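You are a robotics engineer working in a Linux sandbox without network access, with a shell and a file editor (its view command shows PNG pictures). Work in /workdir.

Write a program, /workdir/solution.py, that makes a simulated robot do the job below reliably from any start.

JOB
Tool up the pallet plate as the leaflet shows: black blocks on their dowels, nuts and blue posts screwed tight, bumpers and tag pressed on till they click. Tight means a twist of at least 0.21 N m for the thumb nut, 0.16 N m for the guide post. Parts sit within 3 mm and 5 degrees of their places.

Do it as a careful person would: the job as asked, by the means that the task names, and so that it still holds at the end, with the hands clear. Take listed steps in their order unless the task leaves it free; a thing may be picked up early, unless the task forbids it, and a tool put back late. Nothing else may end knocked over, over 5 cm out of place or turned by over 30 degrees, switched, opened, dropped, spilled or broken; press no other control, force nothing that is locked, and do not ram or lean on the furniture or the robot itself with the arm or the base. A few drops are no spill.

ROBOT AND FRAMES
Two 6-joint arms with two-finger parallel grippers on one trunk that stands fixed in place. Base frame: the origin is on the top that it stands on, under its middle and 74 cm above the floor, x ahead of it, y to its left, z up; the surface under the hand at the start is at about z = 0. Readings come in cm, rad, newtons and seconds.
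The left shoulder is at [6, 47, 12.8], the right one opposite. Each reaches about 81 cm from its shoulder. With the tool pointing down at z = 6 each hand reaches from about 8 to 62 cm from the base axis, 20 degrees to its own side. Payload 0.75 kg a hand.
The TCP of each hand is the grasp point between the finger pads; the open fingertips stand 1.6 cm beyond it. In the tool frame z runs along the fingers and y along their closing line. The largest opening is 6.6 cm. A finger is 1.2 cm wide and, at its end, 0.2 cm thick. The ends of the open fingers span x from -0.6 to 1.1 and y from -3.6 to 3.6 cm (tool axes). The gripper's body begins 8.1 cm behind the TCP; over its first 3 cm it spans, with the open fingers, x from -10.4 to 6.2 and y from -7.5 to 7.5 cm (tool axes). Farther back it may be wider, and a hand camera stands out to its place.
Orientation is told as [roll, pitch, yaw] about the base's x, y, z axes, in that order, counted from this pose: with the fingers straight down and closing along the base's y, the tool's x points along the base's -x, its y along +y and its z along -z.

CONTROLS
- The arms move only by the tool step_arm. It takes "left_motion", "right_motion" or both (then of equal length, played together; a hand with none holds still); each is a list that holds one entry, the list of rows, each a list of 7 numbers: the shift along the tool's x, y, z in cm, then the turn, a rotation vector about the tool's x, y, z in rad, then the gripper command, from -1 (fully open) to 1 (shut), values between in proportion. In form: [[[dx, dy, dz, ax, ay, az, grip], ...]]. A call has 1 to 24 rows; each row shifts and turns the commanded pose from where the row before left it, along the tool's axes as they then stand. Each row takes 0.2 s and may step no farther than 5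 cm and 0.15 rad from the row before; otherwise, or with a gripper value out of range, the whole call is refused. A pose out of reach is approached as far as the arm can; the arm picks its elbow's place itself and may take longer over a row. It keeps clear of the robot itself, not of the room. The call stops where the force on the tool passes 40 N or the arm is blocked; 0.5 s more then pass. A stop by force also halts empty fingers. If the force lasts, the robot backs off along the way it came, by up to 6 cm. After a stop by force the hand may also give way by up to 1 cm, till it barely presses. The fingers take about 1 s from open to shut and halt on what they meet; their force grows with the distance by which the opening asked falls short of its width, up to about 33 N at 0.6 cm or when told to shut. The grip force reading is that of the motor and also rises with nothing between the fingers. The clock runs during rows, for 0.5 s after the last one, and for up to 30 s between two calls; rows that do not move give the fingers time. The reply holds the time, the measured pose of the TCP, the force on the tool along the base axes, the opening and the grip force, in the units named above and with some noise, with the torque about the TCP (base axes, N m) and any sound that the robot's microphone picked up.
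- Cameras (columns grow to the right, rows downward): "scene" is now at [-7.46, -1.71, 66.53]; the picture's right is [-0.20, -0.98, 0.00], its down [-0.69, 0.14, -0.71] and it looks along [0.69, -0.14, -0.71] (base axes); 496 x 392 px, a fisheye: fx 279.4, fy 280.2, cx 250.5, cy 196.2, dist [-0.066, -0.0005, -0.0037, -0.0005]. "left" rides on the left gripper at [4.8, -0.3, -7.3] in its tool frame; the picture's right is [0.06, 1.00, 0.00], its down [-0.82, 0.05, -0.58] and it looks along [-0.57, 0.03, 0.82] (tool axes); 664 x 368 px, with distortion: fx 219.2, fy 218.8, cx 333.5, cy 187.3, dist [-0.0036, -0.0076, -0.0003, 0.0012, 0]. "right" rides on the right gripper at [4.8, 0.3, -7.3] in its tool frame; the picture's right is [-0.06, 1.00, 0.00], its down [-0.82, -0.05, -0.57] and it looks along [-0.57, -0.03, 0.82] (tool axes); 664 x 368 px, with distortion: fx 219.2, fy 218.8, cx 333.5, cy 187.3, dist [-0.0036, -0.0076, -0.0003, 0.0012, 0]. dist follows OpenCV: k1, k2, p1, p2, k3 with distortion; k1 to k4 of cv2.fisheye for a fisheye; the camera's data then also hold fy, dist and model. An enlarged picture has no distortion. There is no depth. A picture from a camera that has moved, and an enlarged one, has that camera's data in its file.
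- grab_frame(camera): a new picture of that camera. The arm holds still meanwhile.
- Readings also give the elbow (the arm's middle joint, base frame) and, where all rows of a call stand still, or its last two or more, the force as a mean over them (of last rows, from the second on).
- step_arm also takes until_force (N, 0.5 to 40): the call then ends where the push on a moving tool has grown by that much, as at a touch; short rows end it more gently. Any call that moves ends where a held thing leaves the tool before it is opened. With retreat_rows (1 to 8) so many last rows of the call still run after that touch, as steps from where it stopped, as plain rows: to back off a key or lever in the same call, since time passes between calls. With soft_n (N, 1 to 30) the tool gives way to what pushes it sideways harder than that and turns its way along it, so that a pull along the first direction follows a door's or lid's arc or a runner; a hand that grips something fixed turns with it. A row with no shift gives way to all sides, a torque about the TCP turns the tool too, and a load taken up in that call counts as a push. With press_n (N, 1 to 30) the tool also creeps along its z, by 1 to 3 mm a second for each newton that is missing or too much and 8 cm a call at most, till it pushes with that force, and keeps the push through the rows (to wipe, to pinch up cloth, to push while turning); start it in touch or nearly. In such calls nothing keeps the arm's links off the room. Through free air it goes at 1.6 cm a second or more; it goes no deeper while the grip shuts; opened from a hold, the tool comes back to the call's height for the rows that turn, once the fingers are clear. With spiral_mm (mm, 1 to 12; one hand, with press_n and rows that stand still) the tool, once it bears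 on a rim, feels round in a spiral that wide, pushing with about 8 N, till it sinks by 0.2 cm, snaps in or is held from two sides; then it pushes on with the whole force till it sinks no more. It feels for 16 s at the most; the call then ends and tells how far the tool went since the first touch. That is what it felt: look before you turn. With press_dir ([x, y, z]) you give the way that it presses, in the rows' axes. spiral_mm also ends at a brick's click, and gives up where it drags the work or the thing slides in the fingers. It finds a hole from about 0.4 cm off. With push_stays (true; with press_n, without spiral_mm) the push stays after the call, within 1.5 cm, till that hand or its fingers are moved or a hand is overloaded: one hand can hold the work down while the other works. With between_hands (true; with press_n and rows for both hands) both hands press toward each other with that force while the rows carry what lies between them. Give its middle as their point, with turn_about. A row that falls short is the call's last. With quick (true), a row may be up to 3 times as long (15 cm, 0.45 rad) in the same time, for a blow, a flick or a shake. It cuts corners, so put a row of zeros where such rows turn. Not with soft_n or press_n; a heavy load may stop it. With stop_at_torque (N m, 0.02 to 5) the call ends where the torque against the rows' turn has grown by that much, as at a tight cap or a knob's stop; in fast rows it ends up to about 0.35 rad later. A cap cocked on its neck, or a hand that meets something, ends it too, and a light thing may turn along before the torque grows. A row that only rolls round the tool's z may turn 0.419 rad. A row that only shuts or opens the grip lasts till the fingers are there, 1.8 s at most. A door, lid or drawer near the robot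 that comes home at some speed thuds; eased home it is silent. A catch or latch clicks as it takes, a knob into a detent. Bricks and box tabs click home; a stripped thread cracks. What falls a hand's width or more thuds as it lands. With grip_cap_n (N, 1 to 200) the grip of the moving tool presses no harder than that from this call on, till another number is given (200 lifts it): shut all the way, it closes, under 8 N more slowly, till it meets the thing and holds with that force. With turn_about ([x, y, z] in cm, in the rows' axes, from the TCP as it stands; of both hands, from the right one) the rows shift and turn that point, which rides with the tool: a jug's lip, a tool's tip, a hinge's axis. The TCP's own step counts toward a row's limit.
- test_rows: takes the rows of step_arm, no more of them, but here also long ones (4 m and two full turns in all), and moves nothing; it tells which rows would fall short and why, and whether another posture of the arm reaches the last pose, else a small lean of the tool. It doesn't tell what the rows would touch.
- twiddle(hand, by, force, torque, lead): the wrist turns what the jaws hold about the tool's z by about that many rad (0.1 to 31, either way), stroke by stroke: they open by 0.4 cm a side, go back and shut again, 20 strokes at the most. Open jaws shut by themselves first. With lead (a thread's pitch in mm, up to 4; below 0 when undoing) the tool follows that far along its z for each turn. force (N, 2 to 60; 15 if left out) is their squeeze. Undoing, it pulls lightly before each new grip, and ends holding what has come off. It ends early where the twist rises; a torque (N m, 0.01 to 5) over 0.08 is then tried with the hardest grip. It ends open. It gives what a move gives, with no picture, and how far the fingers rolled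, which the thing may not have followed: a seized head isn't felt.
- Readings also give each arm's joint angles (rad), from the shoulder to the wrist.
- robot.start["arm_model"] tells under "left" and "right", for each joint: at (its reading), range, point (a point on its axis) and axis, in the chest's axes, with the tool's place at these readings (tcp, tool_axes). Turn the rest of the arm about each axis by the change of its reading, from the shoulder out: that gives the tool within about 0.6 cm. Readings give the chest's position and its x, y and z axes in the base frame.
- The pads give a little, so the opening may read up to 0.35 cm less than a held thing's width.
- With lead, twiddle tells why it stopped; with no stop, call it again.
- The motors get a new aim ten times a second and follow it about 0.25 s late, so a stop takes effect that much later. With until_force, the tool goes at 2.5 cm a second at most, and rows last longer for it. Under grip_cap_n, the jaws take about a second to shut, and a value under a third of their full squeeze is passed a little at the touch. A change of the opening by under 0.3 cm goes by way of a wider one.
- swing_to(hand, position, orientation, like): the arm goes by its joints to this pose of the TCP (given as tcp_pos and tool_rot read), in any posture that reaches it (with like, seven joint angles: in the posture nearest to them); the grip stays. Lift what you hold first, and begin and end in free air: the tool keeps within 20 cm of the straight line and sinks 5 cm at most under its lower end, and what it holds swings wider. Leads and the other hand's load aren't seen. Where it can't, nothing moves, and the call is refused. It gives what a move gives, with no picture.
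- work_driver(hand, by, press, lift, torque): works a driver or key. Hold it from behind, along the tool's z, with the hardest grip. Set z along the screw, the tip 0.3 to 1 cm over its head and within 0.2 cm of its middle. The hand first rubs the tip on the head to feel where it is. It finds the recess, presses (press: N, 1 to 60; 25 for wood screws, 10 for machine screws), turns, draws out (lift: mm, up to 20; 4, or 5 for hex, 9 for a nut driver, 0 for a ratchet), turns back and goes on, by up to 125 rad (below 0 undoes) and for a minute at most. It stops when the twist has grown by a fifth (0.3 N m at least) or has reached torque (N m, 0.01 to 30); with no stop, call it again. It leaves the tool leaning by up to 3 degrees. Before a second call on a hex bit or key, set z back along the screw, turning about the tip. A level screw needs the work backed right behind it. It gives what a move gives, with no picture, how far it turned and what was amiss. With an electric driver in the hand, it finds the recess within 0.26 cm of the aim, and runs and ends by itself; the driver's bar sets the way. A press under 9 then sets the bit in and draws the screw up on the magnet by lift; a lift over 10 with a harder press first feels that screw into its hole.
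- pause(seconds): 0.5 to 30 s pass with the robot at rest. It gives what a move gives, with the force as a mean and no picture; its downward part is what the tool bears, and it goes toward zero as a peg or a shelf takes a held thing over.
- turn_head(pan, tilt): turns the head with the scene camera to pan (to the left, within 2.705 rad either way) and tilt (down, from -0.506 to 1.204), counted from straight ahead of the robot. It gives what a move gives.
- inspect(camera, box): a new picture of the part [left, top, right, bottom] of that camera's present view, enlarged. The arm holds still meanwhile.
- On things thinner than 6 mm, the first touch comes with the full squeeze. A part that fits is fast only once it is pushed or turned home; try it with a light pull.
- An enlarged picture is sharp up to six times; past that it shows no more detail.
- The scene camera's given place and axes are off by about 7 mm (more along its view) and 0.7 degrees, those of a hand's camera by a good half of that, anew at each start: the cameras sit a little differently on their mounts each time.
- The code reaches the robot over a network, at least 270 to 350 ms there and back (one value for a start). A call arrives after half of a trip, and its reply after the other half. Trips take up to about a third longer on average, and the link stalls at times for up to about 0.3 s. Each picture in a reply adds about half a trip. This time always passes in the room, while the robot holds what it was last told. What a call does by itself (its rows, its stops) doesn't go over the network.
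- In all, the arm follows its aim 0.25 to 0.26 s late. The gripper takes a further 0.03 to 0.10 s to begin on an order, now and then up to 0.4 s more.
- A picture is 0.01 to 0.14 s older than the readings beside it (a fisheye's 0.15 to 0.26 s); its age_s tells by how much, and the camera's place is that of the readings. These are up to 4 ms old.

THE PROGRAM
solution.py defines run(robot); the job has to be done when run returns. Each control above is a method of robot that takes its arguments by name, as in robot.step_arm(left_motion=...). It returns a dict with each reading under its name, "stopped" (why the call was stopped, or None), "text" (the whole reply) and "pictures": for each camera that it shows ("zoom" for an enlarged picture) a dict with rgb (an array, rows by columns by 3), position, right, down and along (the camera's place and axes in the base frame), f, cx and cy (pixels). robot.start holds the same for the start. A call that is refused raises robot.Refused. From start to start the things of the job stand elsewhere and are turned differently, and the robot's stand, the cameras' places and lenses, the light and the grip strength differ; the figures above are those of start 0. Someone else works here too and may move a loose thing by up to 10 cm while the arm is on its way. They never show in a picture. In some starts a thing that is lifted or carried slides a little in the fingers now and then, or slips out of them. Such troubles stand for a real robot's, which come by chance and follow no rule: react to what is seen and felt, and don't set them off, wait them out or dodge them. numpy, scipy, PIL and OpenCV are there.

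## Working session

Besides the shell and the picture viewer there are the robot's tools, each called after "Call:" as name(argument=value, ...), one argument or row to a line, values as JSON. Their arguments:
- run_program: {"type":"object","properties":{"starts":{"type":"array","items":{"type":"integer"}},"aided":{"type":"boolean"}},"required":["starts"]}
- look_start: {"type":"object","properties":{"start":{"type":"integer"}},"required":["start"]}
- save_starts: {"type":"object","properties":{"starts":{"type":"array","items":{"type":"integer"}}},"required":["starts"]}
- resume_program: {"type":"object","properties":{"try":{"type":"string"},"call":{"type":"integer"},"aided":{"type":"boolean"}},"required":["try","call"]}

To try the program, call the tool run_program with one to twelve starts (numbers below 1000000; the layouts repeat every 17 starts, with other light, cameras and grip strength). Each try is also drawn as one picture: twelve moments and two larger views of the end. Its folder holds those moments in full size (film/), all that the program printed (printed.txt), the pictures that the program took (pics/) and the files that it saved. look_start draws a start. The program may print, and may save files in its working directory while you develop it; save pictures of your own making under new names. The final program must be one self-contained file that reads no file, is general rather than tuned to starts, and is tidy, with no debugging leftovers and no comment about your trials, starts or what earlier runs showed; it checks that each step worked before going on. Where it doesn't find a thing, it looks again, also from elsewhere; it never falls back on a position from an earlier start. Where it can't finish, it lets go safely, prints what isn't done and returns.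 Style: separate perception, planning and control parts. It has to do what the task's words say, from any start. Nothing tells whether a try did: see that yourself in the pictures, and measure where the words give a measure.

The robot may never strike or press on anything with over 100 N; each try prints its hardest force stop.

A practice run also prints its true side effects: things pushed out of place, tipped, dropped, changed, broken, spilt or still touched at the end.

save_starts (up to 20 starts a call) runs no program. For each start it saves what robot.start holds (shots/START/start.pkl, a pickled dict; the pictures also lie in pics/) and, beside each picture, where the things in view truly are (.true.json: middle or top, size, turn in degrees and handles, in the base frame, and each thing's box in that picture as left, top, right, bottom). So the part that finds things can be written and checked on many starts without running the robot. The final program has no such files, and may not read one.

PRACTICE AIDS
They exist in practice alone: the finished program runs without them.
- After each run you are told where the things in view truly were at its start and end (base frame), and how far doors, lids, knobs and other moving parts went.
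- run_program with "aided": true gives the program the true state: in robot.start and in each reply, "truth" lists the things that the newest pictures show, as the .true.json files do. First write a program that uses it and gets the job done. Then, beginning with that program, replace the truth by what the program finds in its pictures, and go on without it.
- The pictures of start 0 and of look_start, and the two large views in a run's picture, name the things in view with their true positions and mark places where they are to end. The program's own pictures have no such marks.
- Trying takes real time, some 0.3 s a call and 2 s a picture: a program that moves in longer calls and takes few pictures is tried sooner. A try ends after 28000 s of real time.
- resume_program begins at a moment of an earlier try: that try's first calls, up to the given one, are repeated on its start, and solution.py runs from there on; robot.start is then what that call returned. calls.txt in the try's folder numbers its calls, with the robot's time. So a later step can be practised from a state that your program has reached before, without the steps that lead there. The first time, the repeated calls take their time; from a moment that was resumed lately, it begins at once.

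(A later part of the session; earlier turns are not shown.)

```bash
cd /workdir; wc -l dev/src/*.py; cat dev/src/80_hand.py
```

```text
    21 dev/src/00_head.py
   311 dev/src/10_geometry.py
   122 dev/src/20_shapes.py
   230 dev/src/25_world.py
   235 dev/src/30_edges.py
   133 dev/src/40_find.py
   155 dev/src/42_survey.py
    58 dev/src/50_kin.py
    62 dev/src/52_calib.py
   371 dev/src/55_plan.py
   243 dev/src/70_arm.py
    47 dev/src/75_calibrate.py
   379 dev/src/80_hand.py
   255 dev/src/90_job.py
  2622 total


# ======================================================================================
# Control: a hand that fetches parts and fits them
# ======================================================================================

def around(part, margin):
    """Points that span a part and so many cm of its surroundings."""
    hull = apply(part.pose, part.shape.hull)
    return np.vstack([hull + (x, y, 0) for x in (-margin, margin) for y in (-margin, margin)])


class Hand:
    """An arm at work in the world. `grasp` is the pose of the held part in the tool's frame."""

    WIDE = [60, 0, 604, 300]
    SURE = 0.35
    ROLL_END = 2.85

    def __init__(self, arm, world):
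        self.arm, self.world = arm, world
        self.part = self.grasp = self.width = None
        self.home = tool_at(32, arm.side * 49, 28, 0)

    def planner(self, part=None):
        return Planner(self.arm.calibration, self.world, part or self.part)

    @property
    def held(self):
        """The pose of the part in the hand."""
        return self.arm.tool @ self.grasp

    def holding_at(self, pose):
        """The tool's pose that gives the held part this one."""
        return pose @ inverse(self.grasp)

    def offset(self, seat):
        """Where the held part's foot is, counted from its seat."""
        return self.held[:3, 3] - seat[:3, 3]

    # Moving about

    def travel(self, goal, opening=None):
        arm, planner = self.arm, self.planner()
        posture = planner.posture(goal)
        if posture is None:
            raise Setback("a pose is out of reach")
        way = planner.way(arm.goal, posture, max(arm.opening, opening or 0), self.part and (self.part.shape, self.grasp))
        if opening is not None:
            arm.grip = grip_for(opening)
        arm.trim[:] = 0
        arm.go(*way, pace=3.0)

    def rise(self, height, pace=1.5):
        planner, start = self.planner(), self.arm.wanted
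        poses = [raised(start, step) for step in np.linspace(0, height, int(height) + 2)[1:]]
        if self.arm.goal[4] > Chain.STRAIGHTEST:
            poses = [pose for pose in map(planner.within_reach, poses) if pose is not None]
        self.arm.go(*poses, pace=pace)

    def park(self):
        if np.linalg.norm(self.arm.tool[:3, 3] - self.home[:3, 3]) > 5:
            self.travel(self.home, OPEN)

    # Fetching

    def look_round(self, place, yaw, height):
        """Notes the parts that the hand's camera sees about a place."""
        self.travel(self.planner().lookout(place, yaw, height), OPEN)
        view = self.arm.look(self.WIDE)
        keep('round', view)  # dbg
        refresh(view, self.world)
        return view

    def measure(self, part, radius):
        """Finds a part close to where it is believed to be, or strikes it off."""
        view = self.arm.look(points=around(part, radius))
        fit = find_standing(view, part, self.world.others(part), radius)
        show('measure ' + part.kind, view, fit, part.shape, part.pose)  # dbg
        if fit.score < self.SURE:
            self.world.lose(part)
            raise Setback("it is not where it was seen")
        part.pose = levelled(fit.pose)

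    def close_up(self, part, place, yaw):
        """A picture of a part and its surroundings, from over a place."""
        self.travel(self.planner().lookout(place, yaw, max(13, SHAPES[part.kind].height + 4)), OPEN)
        self.arm.settle()
        return self.arm.look(points=around(part, 2.5))

    def examine(self, part):
        """Finds out how a part stands that may have fallen, by looks from above and from both its ends."""
        world, others = self.world, self.world.others(part)
        view = self.close_up(part, part.place, self.planner().bearing(part.place))
        guesses = guess_stances(view, world, part)
        if not guesses:
            raise Setback("it is not where it seemed to be")
        weights = weigh_stances(view, guesses, others)
        likely = replace(guesses[weights[:, 0].argmax()])
        show('examine ' + part.kind, view, fit_standing(view, likely, likely.pose, others, 3), likely.shape, likely.pose)  # dbg
        for end in (likely.pose, likely.pose @ HALF_TURN):
            view = self.close_up(likely, apply(end, (-likely.shape.radius - 2, 0, 0)), yaw_of(end))
            weights += weigh_stances(view, guesses, others)
            g = guesses[weights[:, 0].argmax()]; show('examine ' + part.kind, view, fit_standing(view, g, g.pose, others, 3), g.shape, g.pose)  # dbg
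        best = weights[:, 0].argmax()
        print('   examined', part.kind, [(g.stance, round(yaw_of(g.pose), 1), round(w[0]), round(w[1] / 3, 2)) for g, w in sorted(zip(guesses, weights), key=lambda o: -o[1][0])[:12]], guesses[best].place.round(1), round(tilt_of(guesses[best].pose), 2))  # dbg
        if weights[best, 1] / 3 < 0.25:
            raise Setback("it is not where it seemed to be")
        part.stance, part.pose, part.doubtful = guesses[best].stance, guesses[best].pose, False

    def locate(self, part, grip):
        """Looks at a part and its neighbours from above."""
        self.look_round(part.place, yaw_of(part.pose @ grip @ TOOL_DOWN), max(14, part.shape.height + 5))
        self.measure(part, 3.0)

    def can_take(self, part, grip):
        """Asks the robot whether the fingers would get down there, with a little to spare."""
        planner = self.planner(part)
        outward = np.append(planner.outward(part.place), 0)
        tool = shifted(part.pose @ grip, -0.15 * outward - (0, 0, 0.3))
        way_in, way_down = ([joints for pose in poses if (joints := planner.posture(pose)) is not None] for poses in (
            [shifted(backed_off(tool, height), 4 * outward) for height in (12, 6)],
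            [backed_off(tool, height) for height in (5, 3.5, 2, 1, 0)]))
        if way_down and self.arm.could_pass(way_in, way_down, opening_for(part.shape, grip)):
            return True
        part.barred_grips.append(part.pose @ grip)
        return False

    def reach_for(self, part, grip):
        """Brings the open fingers down round a part."""
        arm, planned, opening = self.arm, part.pose, opening_for(part.shape, grip)
        top = part.shape.height - grip[2, 3]
        hover = self.planner().within_reach(backed_off(planned @ grip, max(top + 4.5, 3.5)))
        if hover is None:
            raise Setback("it is out of reach")
        self.travel(hover, min(opening + 0.7, OPEN))
        self.measure(part, 1.5)
        change = twist_of(inverse(planned) @ part.pose)
        if np.linalg.norm(change[:2]) > 1.2 or abs(change[5]) > 0.2:
            raise Setback("it has moved")
        tool = part.pose @ grip
        part.failed_grips.append(tool)
        part.touched, arm.grip = True, grip_for(opening)
        arm.go(backed_off(tool, max(top + 2.5, 2.5)), raised(tool, 2.05), pace=1.0)
        arm.poise(raised(tool, 0.75))
        if arm.sink(tool, np.array([0, 0, 0.8]), 0)[-1, 2] > 0.3:
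            raise Setback("the fingers do not get down to it")

    def take(self, part, grip):
        arm = self.arm
        self.reach_for(part, grip)
        arm.set_opening(0)
        self.part, self.grasp, self.width = part, inverse(arm.tool) @ part.pose, breadth(part.shape, grip)
        self.grasp[1, 3] = 0
        if abs(arm.opening - self.width + 0.1) > 0.4:
            part.doubtful = True
            if arm.opening < 0.3:
                self.world.lose(part)
            self.release()
            raise Setback("the fingers have not closed on it")
        part.failed_grips.clear()
        self.rise(2.5, pace=1.0)
        self.check_hold()

    def turn_up(self):
        """Takes the held part to be in its next stance toward upright, in which it is then set down."""
        part = self.part
        part.stance, frame = part.righted(inverse(self.grasp))
        self.grasp = self.grasp @ frame
        part.pose, part.doubtful = self.held, True

    def has_lost_hold(self):
        self.arm.settle()
        return self.arm.opening < self.width - 0.5

    def forget(self):
        """Returns the part that is no longer held, with the pose that it last had."""
        part, self.part.pose, self.part = self.part, self.held, None
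        return part

    def withdraw(self):
        """Goes straight up and clear of a part that has left the fingers, and takes it to be below them."""
        part = self.forget()
        level = self.world.level(part.place)
        part.pose = upright(*part.place[:2], part.place[2] if 0 < part.place[2] - level < 1.5 else level, yaw_of(part.pose))
        part.doubtful = True
        self.rise(max(part.place[2] + part.shape.height + 5 - self.arm.tool[2, 3], 1))

    def check_hold(self):
        """Measures how the part sits in the fingers."""
        arm, part = self.arm, self.part
        if arm.opening < self.width - 0.5:
            raise Setback("it has left the fingers")
        view = arm.look(points=apply(self.held, part.shape.hull), least=170)
        fit = find_held(view, part.shape, self.held, arm.tool)
        show('held ' + part.kind, view, fit, part.shape, self.held)  # dbg
        if fit.score > 0.25:
            self.grasp = inverse(arm.tool) @ fit.pose
        part.pose = self.held
        print('     grasp', self.grasp[:3, 3], np.degrees(self.grasp[:2, 2]).round(1), arm.opening)  # dbg

    def release(self):
        arm, part = self.arm, self.forget()
        arm.add_rest(1)
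        arm.set_opening(min(self.width + 1.2, OPEN))
        self.rise(max(part.shape.height - self.grasp[2, 3] + 4.5, 3.5))

    def put_down(self, pose):
        """Stands the held part on the bench or the plate."""
        arm, part = self.arm, self.part
        self.travel(self.holding_at(raised(pose, 2.3)))
        self.check_hold()
        arm.poise(self.holding_at(raised(pose, 0.9)))
        arm.sink(self.holding_at(raised(pose, -0.7)), self.grasp[:3, 3], 1.0)
        if self.offset(pose)[2] > 0.35:
            arm.press(6)
        if self.offset(pose)[2] > 0.45:
            self.world.fixtures.append(Thing("snag", pose))
            raise Setback("something is in the way where it was to be set down")
        arm.add_ease()
        self.release()
        part.pose = upright(*part.place[:2], pose[2, 3], yaw_of(part.pose))

    def let_go(self):
        """Lowers the held part onto whatever is below it, and opens the fingers."""
        try:
            self.arm.sink(raised(self.arm.tool, -self.held[2, 3] - 1), self.grasp[:3, 3], np.inf)
        finally:
            self.arm.add_ease()
            self.release()

    # Mounting

    def mount(self, seat):
        arm, part, fastening = self.arm, self.part, self.part.handling.fastening
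        mounting = self.planner().mounting(inverse(self.grasp), seat)
        if mounting is None:
            raise Setback("it cannot be brought to its seat as it is held")
        seen = self.insert(mounting[1])
        if fastening == "screw":
            self.screw(seen)
        if fastening == "click":
            arm.press(20)
        else:
            arm.add_ease()
        screwed_home = fastening == "screw" and abs(self.offset(seen)[2]) < 0.2
        self.release()
        if fastening == "click" and not arm.clicked:
            self.press_on(part, seen)
        if not (screwed_home or (fastening == "click" and arm.clicked)):
            self.check_seated(part, seen)
        part.pose, part.mounted = mounting[1], True

    def sight(self, seat, number):
        """Looks at the seat from beside it, with the part out of the way. Returns it as seen from there."""
        arm, part = self.arm, self.part
        targets, pose = self.world.targets(part.shape, seat)
        stands = self.planner().stands(seat, self.grasp, arm.opening, apply(pose, targets.hull))
        self.travel(stands[2 * number % len(stands)])
        self.check_hold()
        arm.settle()
        close, wide = arm.look(points=apply(pose, targets.hull), least=150), arm.look([90, 0, 574, 270])
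        seat = find_seat(wide, close, self.world, seat, targets, pose, (part.shape, self.held))
        self.travel(self.holding_at(raised(seat, part.handling.entry + 2.2)))
        return seat

    def insert(self, seat):
        """Taps for the peg or the hole till the part slides down. Returns the seat as it was seen."""
        arm, handling = self.arm, self.part.handling
        search, turn = Search(), 0.0
        turns_to_try = itertools.cycle([0.018, -0.018, 0, 0.035, -0.035, 0])
        down = min(handling.rest + 0.45, (handling.rest + handling.entry) / 2)
        for tap in range(20):
            if tap % 4 == 0:
                seen = self.sight(seat, tap // 4)
            aim = shifted(seen, (*search.best(), 0)) @ upright(0, 0, 0, turn)
            arm.clicked = False
            arm.poise(self.holding_at(raised(aim, handling.entry + 0.9)))
            track = arm.sink(self.holding_at(raised(aim, -0.3)), self.grasp[:3, 3], handling.entry + 0.3)
            self.check_hold()
            if not arm.clicked and down < self.offset(seen)[2] < handling.entry - 0.2:
                arm.press(15 if handling.fastening == "click" else 10)
                self.check_hold()
            height = self.offset(seen)[2]
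            touch = search.best() + track[np.argmax(track[:, 2] < track[-1, 2] + 0.1), :2]
            print('   tap', tap, 'aim', (search.best() * 10).round(1), turn, 'touch', (touch * 10).round(1), 'at', (self.offset(seen) * 10).round(1))  # dbg
            if height < down or (arm.clicked and handling.fastening == "click"):
                return seen
            on_top = height > handling.entry - 0.25
            if on_top:
                search.missed(touch)
            if handling.period and (tap % 3 == 2 or not on_top):
                turn = next(turns_to_try)
            arm.add_ease()
            arm.go(raised(arm.wanted, handling.entry + 1.2 - height), pace=0.8)
        raise Setback("it does not go onto its seat")

    def press_on(self, part, seat):
        """Presses a part that sits on its peg with the shut fingers till it clicks."""
        arm, tips = self.arm, np.array([0.38, 0, 1.6])
        top = tool_at(*apply(seat, (0, 0, part.shape.height)), yaw_of(arm.wanted @ TOOL_DOWN)) @ pose_of(-tips)
        arm.set_opening(0)
        for force in (22, 30):
            arm.poise(raised(top, 1.2))
            arm.sink(raised(top, -0.3), tips, 0.9)
            arm.press(force)
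            arm.go(raised(top, 3.5))
            if arm.clicked:
                break
        arm.set_opening(OPEN)

    def regrip(self, seat):
        """Takes a new, upright grip on a screwed part, with the wrist turned all the way back."""
        arm, handling = self.arm, self.part.handling
        foot = upright(*seat[:2, 3], self.held[2, 3])
        hold = min(handling.holds, key=lambda hold: abs(hold - self.grasp[2, 3]))
        arm.add_opening(self.width + 0.8)
        arm.trim[:5] -= 0.5 * (arm.joints - arm.goal)[:5]
        arm.add_path([foot @ grip_of(handling, hold, yaw_of(arm.wanted @ TOOL_DOWN))], lead_on=False)
        arm.add_roll(-self.ROLL_END - arm.roll)
        arm.add_opening(0)
        arm.run()
        self.grasp = inverse(arm.tool) @ foot
        if arm.opening < self.width - 0.5:
            raise Setback("it has left the fingers")

    def screw(self, seat):
        """Runs a part down its thread stroke by stroke, and tightens it."""
        arm, axis = self.arm, pose_of(self.held[:3, 3])
        angles = np.arange(0.13, self.ROLL_END - arm.roll, 0.13)
        arm.add_path([axis @ upright(0, 0, 0, -angle) @ inverse(axis) @ arm.wanted for angle in angles], lead_on=False)
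        arm.run(stop_at_torque=0.2)
        idle = [arm.twist]
        print('   first stroke', (self.offset(seat) * 10).round(1), arm.twist, arm.reply[arm.hand + '_contact_force'])  # dbg
        for _ in range(14):
            self.regrip(seat)
            arm.add_roll(self.ROLL_END - arm.roll, 0.41 if self.offset(seat)[2] > 0.2 else 0.2)
            arm.run(stop_at_torque=0.15)
            print('   stroke', round(arm.roll, 2), (self.offset(seat) * 10).round(1), self.grasp[:3, 3], arm.twist, arm.reply[arm.hand + '_contact_force'], arm.reply['t'])  # dbg
            if not arm.reply["stopped"] and arm.twist < np.median(idle) + 0.12:
                idle.append(arm.twist)
            elif self.tighten(seat, np.median(idle)):
                self.check_hold()
                return
        raise Setback("it does not get tight")

    def tighten(self, seat, idle):
        """Turns on slowly till the twist is well over the one asked, or the fingers slip.
        `idle` is the reading while the part turns freely."""
        arm, tight = self.arm, self.part.handling.tight
        most = 0
        for _ in range(3):
            self.regrip(seat)
            twists = [0]
            while arm.roll < self.ROLL_END - 0.15 and most < 1.4 * tight:
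                arm.add_roll(0.12, 0.045)
                arm.add_rest(2)
                arm.run()
                arm.expect_free_air()
                twists.append(arm.twist - idle)
                most = max(most, twists[-1])
                if max(twists) > 0.1 and len(twists) - np.argmax(twists) > 4:
                    break
            print('   tighten', np.round(twists, 2), 'idle', idle, (self.offset(seat) * 10).round(1), arm.opening)  # dbg
            if most >= 1.4 * tight or max(twists) < 0.1:
                break
        return most > 1.05 * tight

    def check_seated(self, part, seat):
        arm = self.arm
        for _ in range(2):
            view = arm.look(points=apply(seat, part.shape.hull), least=250)
            fit = fit_shape([view], part.shape, seat, np.r_[[0.3] * 3, [0.02] * 3],
                            others=self.world.others(part), reach=view.focal / 40)
            show('seated', view, fit, part.shape, seat)  # dbg
            if fit.score > self.SURE and np.linalg.norm(fit.pose[:3, 3] - seat[:3, 3]) < 0.4 and tilt_of(fit.pose) < 0.08:
                return
            self.travel(self.planner().lookout(seat[:3, 3], yaw_of(arm.wanted @ TOOL_DOWN) + 1, arm.wanted[2, 3] + 2))
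        raise Setback("it is not seen in its place")
```

```bash
cd /workdir; cat dev/src/70_arm.py; cat dev/src/90_job.py
```

```text
# ======================================================================================
# Control: one arm
# ======================================================================================

def read_tool(reply, hand):
    turn = Rotation.from_euler("xyz", reply[hand + "_tool_rot"]).as_rotvec()
    return pose_of(reply[hand + "_tcp_pos"], turn) @ TOOL_DOWN


def zoom_box(pixels, size, least):
    """The part of a picture that holds these pixels and is at least so wide."""
    low, high = pixels.min(axis=0), pixels.max(axis=0)
    half = np.minimum(np.maximum((high - low) / 2, least / 2 * size / size[0]), size / 2)
    middle = np.clip((low + high) / 2, half, size - half)
    return [int(round(value)) for value in (*(middle - half), *(middle + half))]


class Arm:
    """Moves a tool to true poses. A joint sags and sticks short of its aim, so each aim is set
    beyond the goal by the joint's friction band and against its sag. What error is left is
    trimmed out from the readings. The `add_` methods gather rows, and `run` plays them."""

    BAND = np.array([4.5, 10.0, 8.0, 1.5, 1.5, 5.0]) * 1e-3
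    SAG = np.array([0.017, 0.009])

    def __init__(self, robot, hand):
        self.robot, self.hand = robot, hand
        start = robot.start
        chest = pose_of(start["chest position"])
        chest[:3, :3] = Rotation.from_matrix(np.transpose(start["chest axes"])).as_matrix()
        self.chain = Chain(start["arm_model"][hand], chest)
        self.side = np.sign(self.chain.shoulder[1])
        self.lens = View(start["pictures"][hand])
        self.calibration = Calibration(self.chain, inverse(read_tool(start, hand)) @ self.lens.read)
        self.grip = -1.0
        self.rows = []
        self.clicked = False
        self.reply = self.joints = None
        self.aim = self.goal = self.heading = self.trim = None
        self.note(start)
        self.lose_aim()

    @property
    def tool(self):
        return self.calibration.tool(self.joints)

    @property
    def wanted(self):
        return self.calibration.tool(self.goal)

    @property
    def opening(self):
        return self.reply[self.hand + "_width"]

    @property
    def push(self):
        """The force with which the tool bears down, with the joints' friction."""
        return self.reply[self.hand + "_contact_force"][2]

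    @property
    def twist(self):
        """The torque with which the wrist turns clockwise, seen from above, with its own friction."""
        return self.reply[self.hand + "_ft_torque"][2]

    @property
    def roll(self):
        """The wrist's turn about the tool's z from the middle of its range."""
        return self.goal[5] * self.chain.handedness[5]

    def note(self, reply):
        self.reply = reply
        for sound in re.findall(r"snap|click|pop", " ".join(re.findall(r"heard:.*", reply["text"]))):
            self.clicked = sound != "pop"
        told = np.array(reply[self.hand + "_joint angles"])[Chain.JOINTS]
        solved = self.chain.solve(read_tool(reply, self.hand), told)
        self.joints = told if solved is None else solved
        return reply

    def command(self, goal):
        sag = np.r_[0, self.SAG * self.chain.leverage(goal), 0, 0, 0]
        return self.chain.forward(goal - sag + self.BAND * self.heading + self.trim)

    def lose_aim(self):
        """A call that is stopped leaves an aim that holds the tool about where it is."""
        self.goal, self.heading, self.trim = self.joints, np.zeros(6), np.zeros(6)
        self.aim = self.command(self.joints)

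    def swing(self, goal):
        """Goes through free air by the joints, which also tells the aim anew."""
        self.heading, self.trim = np.clip((goal - self.joints) / 0.01, -1, 1), np.zeros(6)
        aim = self.command(goal)
        turn = Rotation.from_matrix((aim @ TOOL_DOWN)[:3, :3]).as_euler("xyz")
        try:
            self.note(self.robot.swing_to(hand=self.hand, position=aim[:3, 3].tolist(), orientation=turn.tolist(),
                                          like=np.insert(goal, 2, 0).tolist()))
        except self.robot.Refused:
            self.add_aim(aim)
            self.run()
        self.aim, self.goal = aim, goal
        self.expect_free_air()

    def expect_free_air(self):
        if self.reply["stopped"]:
            self.lose_aim()
            raise Setback("the arm was " + self.reply["stopped"])

    def joints_for(self, pose):
        joints = self.calibration.joints(pose, self.goal)
        if joints is None:
            raise Setback("a pose is out of reach")
        return joints

    def could_pass(self, way_in, postures, opening):
        """Whether the robot, which keeps clear of itself, would let the arm pass through these
        postures, when it comes by way of those others."""
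        way = way_in + postures
        aims = [self.aim, *map(self.command, [*np.linspace(self.goal, way[0], 8)[1:-1], *way])]
        rows = [[*twist_of(inverse(first) @ second).tolist(), grip_for(opening)] for first, second in zip(aims, aims[1:])]
        text = self.robot.test_rows(**{self.hand + "_motion": [rows]})["text"]
        short = re.findall(r"\d+", " ".join(re.findall(r"fall short: row ([\d, ]+)", text)))
        return all(int(row) <= len(rows) - len(postures) for row in short)

    def add_step(self, step):
        self.rows.append([*map(float, step), self.grip])
        self.aim = self.aim @ from_twist(step)

    def add_aim(self, aim):
        start = self.aim
        step = twist_of(inverse(start) @ aim)
        pieces = int(max(np.linalg.norm(step[:3]) / 4.9, np.linalg.norm(step[3:]) / 0.148)) + 1
        for k in range(1, pieces + 1):
            self.add_step(twist_of(inverse(self.aim) @ start @ from_twist(step * k / pieces)))

    def add_path(self, path, lead_on=True):
        """One row for each of these true poses. With `lead_on` the aims make up for the friction."""
        goals = [self.goal]
        for pose in path:
            goals.append(self.calibration.joints(pose, goals[-1]))
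            if goals[-1] is None:
                raise Setback("a pose is out of reach")
        for goal in goals[1:]:
            self.heading = np.clip(self.heading + (goal - self.goal) / 1.5e-3, -1, 1) * lead_on
            self.goal = goal
            self.add_aim(self.command(goal))

    def add_ease(self):
        """Takes the push off whatever the tool bears on."""
        self.goal, self.heading, self.trim = self.joints, np.zeros(6), np.zeros(6)
        self.add_aim(self.command(self.goal))

    def add_rest(self, rows):
        for _ in range(rows):
            self.add_step(np.zeros(6))

    def add_roll(self, angle, pace=0.41):
        rows = int(abs(angle) / pace) + 1
        for _ in range(rows):
            self.add_step(np.r_[0, 0, 0, 0, 0, angle / rows])
        self.goal = self.goal + np.r_[0, 0, 0, 0, 0, angle] * self.chain.handedness

    def add_opening(self, opening):
        self.grip = grip_for(opening)
        self.add_rest(1)

    def run(self, **options):
        """Plays the gathered rows, in as many calls as it takes, till one is stopped."""
        rows, self.rows = self.rows, []
        for first in range(0, len(rows), 24):
            reply = self.note(self.robot.step_arm(**{self.hand + "_motion": [rows[first:first + 24]]}, **options))
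            if reply["stopped"] or "press_n" in options:
                self.lose_aim()
                break
        return self.reply

    def follow(self, path, **options):
        self.add_path(path)
        return self.run(**options)

    def go(self, *poses, pace=1.5):
        """Moves through free air, straight from pose to pose."""
        self.follow(paced([self.wanted, *poses], pace))
        self.expect_free_air()

    def settle(self):
        self.add_rest(1)
        self.run()

    def set_opening(self, opening):
        self.add_opening(opening)
        return self.run()

    def wrist_turn(self, point, shift):
        """The turn of the wrist's joints, which hardly stick, that shifts a point of the tool sideways."""
        rates = self.chain.jacobian(self.joints)
        sweep = (rates[:3] + cross(rates[3:].T, self.tool[:3, :3] @ point).T)[:2, 3:5]
        return np.r_[0, 0, 0, np.linalg.solve(sweep.T @ sweep + 4 * np.eye(2), sweep.T @ shift), 0]

    def poise(self, goal):
        """Comes to a pose from above, so that every joint is ready to go on down."""
        self.swing(self.joints_for(raised(goal, 1.3)))
        self.go(goal, pace=0.8)

    def sink(self, goal, point, steered, pace=0.25):
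        """Goes straight down to a pose in steps, till it is there or is held up. While a point of
        the tool is more than `steered` above its goal, the wrist keeps it on its line. Returns the
        track of that point, counted from its goal."""
        target = apply(goal, point)
        track, asked = [apply(self.tool, point) - target], [0.0]
        while track[-1][2] > 0.06:
            if track[-1][2] > steered:
                self.trim -= self.wrist_turn(point, np.clip(track[-1][:2], -0.3, 0.3))
            step = np.clip(track[-1][2], 0.15, pace if track[-1][2] > steered else 1.4 * pace)
            self.follow([raised(self.wanted, -step)])
            self.expect_free_air()
            track.append(apply(self.tool, point) - target)
            asked.append(asked[-1] + step)
            lags = np.array(asked) + np.array(track)[:, 2]
            lag = lags[-1] - lags[-4:].min()
            if (lag > 0.3 and self.push > 4) or (lag > 0.15 and self.push > 9) or lags[-1] - lags.min() > 1.2:
                break
        print('      sink', *[(t * 10).round(1) for t in track[-5:]], 'F', self.push, 't', self.reply['t'])  # dbg
        return np.array(track)

    def press(self, force):
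        """Pushes straight down with so many newtons, then eases off."""
        self.add_rest(3)
        self.run(press_n=force, press_dir=(-self.aim[2, :3]).tolist())
        self.swing(self.joints)

    def look(self, box=None, points=None, least=100):
        """An enlarged picture of this part of the hand camera's view, or of these points."""
        if box is None:
            self.lens.pose = self.tool @ self.calibration.mount
            box = zoom_box(self.lens.project(points), self.lens.size, least)
        view = View(self.robot.inspect(camera=self.hand, box=box)["pictures"]["zoom"])
        view.pose = self.tool @ self.calibration.mount
        for piece in Fingers(self.opening).pieces():
            outline = np.clip(view.project(apply(self.tool, piece)), -4000, 4000)
            cv2.fillConvexPoly(view.blind, cv2.convexHull(np.round(outline).astype(np.int32)), 1)
        view.blind = cv2.dilate(view.blind, np.ones((5, 5), np.uint8))
        return view


# ======================================================================================
# The job
# ======================================================================================

@dataclass
class Plan:
    worth: float
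    grip: np.ndarray = None
    hand: Hand = None
    part: Thing = None
    method: callable = None


class Job:
    TRIES = 10
    TILES = [(42, 42), (42, 14), (42, -14), (42, -42), (14, -33), (14, 0), (14, 33)]

    def __init__(self, robot):
        self.robot = robot  # dbg
        self.world, self.head = World(), Head(robot)
        self.hands = [Hand(Arm(robot, name), self.world) for name in ("left", "right")]
        self.vain_searches = 0

    def use(self, hand):
        """Gets the other hand out of the way."""
        for other in self.hands:
            if other is not hand:
                other.park()
        return hand

    def hand_near(self, place):
        return self.use(min(self.hands, key=lambda hand: np.linalg.norm(hand.arm.chain.shoulder - place)))

    def prepare(self):
        """Finds the plate, the leaflet and the parts, and calibrates both arms."""
        world = self.world
        for hand in self.hands:
            hand.arm.swing(hand.arm.joints_for(hand.home))
        world.furnish(self.locate_plate(), [hand.arm.chain.shoulder for hand in self.hands])
        self.locate_leaflet()
        for place in self.TILES:
            self.scan(place, 56)
        for hand in self.hands:
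            calibrate(hand.arm, world.plate)
            hand.arm.swing(hand.arm.joints_for(hand.home))
        refit(*(hand.arm.calibration for hand in self.hands))
        for hand in self.hands: print(hand.arm.calibration.values)  # dbg
        self.seek()

    def locate_plate(self):
        for x, y in ((28, 0), (30, 8), (30, -8), (22, 0), (36, 0)):
            view, guess = self.head.look((x, y, 0), 68), upright(x, y, PLATE_TOP)
            fit = find_plate(view, guess, np.array([4, 4, 1.5, 0.01, 0.01, 0.15]), guess, 75)
            print('plate', fit and (round(fit.score, 2), fit.count, twist_of(fit.pose)))  # dbg
            if fit and fit.score > 0.4:
                return upright(*view.on_level(view.project(fit.pose[:3, 3]), PLATE_TOP), yaw_of(fit.pose))
        raise Setback("the plate is not to be seen")

    def locate_leaflet(self):
        plate = self.world.plate
        fits = (find_leaflet(self.head.look(apply(plate, (24, y, 8)), 76), plate) for y in (0, 10, -10))
        fit = next((fit for fit in fits if fit.score > 0.4), None)
        if fit is None:
            raise Setback("the leaflet is not to be seen")
        stand = fit.pose @ inverse(SHEET)
        self.world.fixtures += [Thing("leaflet", fit.pose), Thing("leaflet stand", upright(*stand[:2, 3], 0, yaw_of(stand)))]

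    def scan(self, place, span):
        view = self.head.look((*place[:2], 0), span)
        keep('tile', view)  # dbg
        self.world.note(find_parts(view, self.world))

    def seek(self):
        """Looks for the parts that are missing, beginning where one was lost: with the head, with the
        hands where the head cannot see, with the head more closely, and with the hands everywhere."""
        world, eye = self.world, self.head.lens.eye
        print('   seek', world.missing(), [(p.kind, p.place.round()) for p in world.parts if world.shortfall(p.kind) < 0], self.robot.t)  # dbg
        last_seen = world.last_seen()[:1]
        origin = (last_seen or [world.fixture("post holder").place])[0]
        spots, tiles = (world.spots(step, origin) for step in (3, 16))
        spots = spots[~hidden(eye, spots + (0, 0, 2.5), placed(world.fixtures), -0.1)]
        self.seek_by_head(last_seen, 40)
        self.seek_by_hand(spots[np.linalg.norm(spots - origin, axis=1) < 12 * len(last_seen)])
        self.seek_by_head(self.TILES * len(last_seen), 56)
        self.seek_by_hand(spots[hidden(eye, spots + (0, 0, 1), placed(world.parts), 0.5)], 4)
        self.seek_by_head(tiles, 32)
        self.seek_by_hand(spots)
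        if world.missing():
            self.vain_searches += 1
            world.widen_search()
        print('   sought', world.missing(), self.robot.t)  # dbg

    def seek_by_head(self, places, span):
        for place in places:
            if self.world.missing():
                self.use(None)
                self.scan(place, span)

    def seek_by_hand(self, spots, most_looks=99):
        world = self.world
        for _ in range(most_looks):
            if not len(spots) or not world.missing():
                break
            spot, spots = spots[0], spots[1:]
            try:
                hand = self.hand_near(spot)
                view = hand.look_round(spot, hand.planner().bearing(spot), 18)
            except Setback:
                spots = spots[np.linalg.norm(spots - spot, axis=1) > 5]
                continue
            shown = view.sees(view.project(spots), 30) & ~hidden(view.eye, spots + (0, 0, 1), placed(world.parts), 1)
            spots = spots[~shown | (np.linalg.norm(spots - spot, axis=1) > 14)]

    def choose(self, parts, method):
        """The best hand, part and grip by one of the planner's methods."""
        plans = [Plan(*options[0], hand, part, method) for hand in self.hands for part in parts
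                 if (options := method(hand.planner(part), part.pose))]
        return max(plans, key=lambda plan: plan.worth, default=Plan(-np.inf))

    def pick_up(self, plan):
        """Looks at the part from close by, plans the grip anew and takes it."""
        hand, part = self.use(plan.hand), plan.part
        hand.locate(part, plan.grip)
        for worth, grip in plan.method(hand.planner(part), part.pose):
            if worth > min(plan.worth, Planner.AMPLE) - 0.8 and hand.can_take(part, grip):
                print('   plan', hand.arm.hand, part.kind, part.place.round(1), round(plan.worth, 2), round(worth, 2), twist_of(grip @ TOOL_DOWN).round(2), 'barred', len(part.barred_grips))  # dbg
                hand.take(part, grip)
                return hand
        raise Setback("it is harder to get at than it seemed")

    def examine_all(self):
        """Settles how each part stands that may have fallen, or strikes it off."""
        for part in [part for part in self.world.parts if part.doubtful]:
            with suppress(Setback):
                self.hand_near(part.place).examine(part)
            if part.doubtful:
                self.world.lose(part)

    def find(self, kind):
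        """The loose parts of a kind to go for: one that has fallen or stands on the plate, or else all."""
        world = self.world
        self.examine_all()
        for _ in range(6):
            if world.shortfall(kind) > 0 and self.vain_searches < 3:
                self.seek()
                self.examine_all()
        parts = world.loose(kind)
        if not parts:
            raise Setback("it is not to be found")
        return [part for part in parts if part.has_fallen or world.level(part.place) >= PLATE_TOP][:1] or parts

    def fetch(self, kind, seat):
        """Returns a hand that holds a part of this kind and can bring it to the seat. If need be, the
        part is first stood up or moved to a better spot, or a neighbour is taken out of the way."""
        for moves in range(8):
            parts = self.find(kind)
            onward = self.choose(parts, partial(Planner.onward_grips, seat=seat))
            relay = self.choose(parts, Planner.any_grips) if onward.worth < 0.3 else onward
            print('   fetch', kind, [(p.stance, p.place.round(1)) for p in parts], round(onward.worth, 2), round(relay.worth, 2))  # dbg
            if max(relay.worth, onward.worth) < -1.6:
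                self.clear_way(parts[0])
            elif relay.worth > onward.worth + 1 + 0.3 * moves:
                print('   relay')  # dbg
                self.set_aside(self.pick_up(relay), seat)
            elif onward.part.stance == UPRIGHT:
                return self.pick_up(onward)
            else:
                hand = self.pick_up(onward)
                hand.turn_up()
                self.set_aside(hand, seat)
        raise Setback("no hand can bring it to its seat")

    def clear_way(self, part):
        """Moves the loose neighbour that hinders most."""
        def hindrance(other):
            return min(other.shape.height, 10) + other.shape.radius + 5 - part.apart(other)

        print('   clear way')  # dbg
        for other in sorted(self.world.parts, key=hindrance, reverse=True):
            if other is not part and not other.mounted and hindrance(other) > 0:
                plan = self.choose([other], Planner.any_grips)
                if plan.worth > -1:
                    return self.set_aside(self.pick_up(plan), self.world.next_seat(other.kind))
        part.failed_grips.clear()
        raise Setback("no hand can take it")

    def set_aside(self, hand, seat):
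        """Has a hand stand its part on a free spot, if it can on one from which it is easily mounted."""
        planner, takers = hand.planner(), [taker.planner(hand.part) for taker in self.hands]
        takers = [taker for taker in takers if taker.posture(taker.facing(seat)) is not None]
        options, tried = [], []
        for spot in planner.free_spots((16, 0)):
            if any(unlikeness(spot, other) < 1 for other in tried) or planner.posture(planner.facing(raised(spot, 6))) is None:
                continue
            tried.append(spot)
            if seating := planner.seating(inverse(hand.grasp), spot, min(hand.part.handling.period, np.pi)):
                worths = [worth for taker in takers for worth, _ in taker.onward_grips(seating[1], seat)]
                options.append((min(seating[0], max(worths, default=-9)), seating[1]))
                if options[-1][0] > Planner.AMPLE or len(options) > 20:
                    break
        if not options:
            raise Setback("there is no free spot for it")
        hand.put_down(best_of(options)[1])

    def recover(self):
        """Leaves both hands empty."""
        for hand in self.hands:
            if hand.part and hand.has_lost_hold():
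                hand.withdraw()
            elif hand.part:
                hand.rise(2 + hand.part.handling.entry)
                self.set_aside(hand, self.world.next_seat(hand.part.kind))

    def persist(self, task, tries):
        """Tries a task till it works out, whatever goes wrong in it."""
        for _ in range(tries):
            try:
                self.recover()
                task()
                return True
            except Exception as trouble:
                print(f"A setback: {trouble}.")
                if not isinstance(trouble, Setback): print(traceback.format_exc())  # dbg
                dump(self)  # dbg
        return False

    def work(self):
        """Takes the leaflet's steps in their order, as far as they work out."""
        if not self.persist(self.prepare, 2):
            return
        for kind, place in STEPS:
            seat = self.world.plate @ place
            print('==', kind, seat[:3, 3], 't', self.robot.t)  # dbg
            dump(self)  # dbg
            if not self.persist(lambda: self.fetch(kind, seat).mount(seat), self.TRIES):
                return

    def finish(self):
        """Stands down whatever is still held, and takes the hands clear."""
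        for hand in self.hands:
            if hand.part and not self.persist(self.recover, 2):
                with suppress(Setback):
                    hand.let_go()
        if self.world.plate is not None:
            self.persist(lambda: self.use(None), 3)


def run(robot):
    job = Job(robot)
    job.work()
    job.finish()
    undone = job.world.undone()
    print("Not done: " + ", ".join(kind for kind, _ in undone) + "." if undone else "The plate is tooled up.")
```

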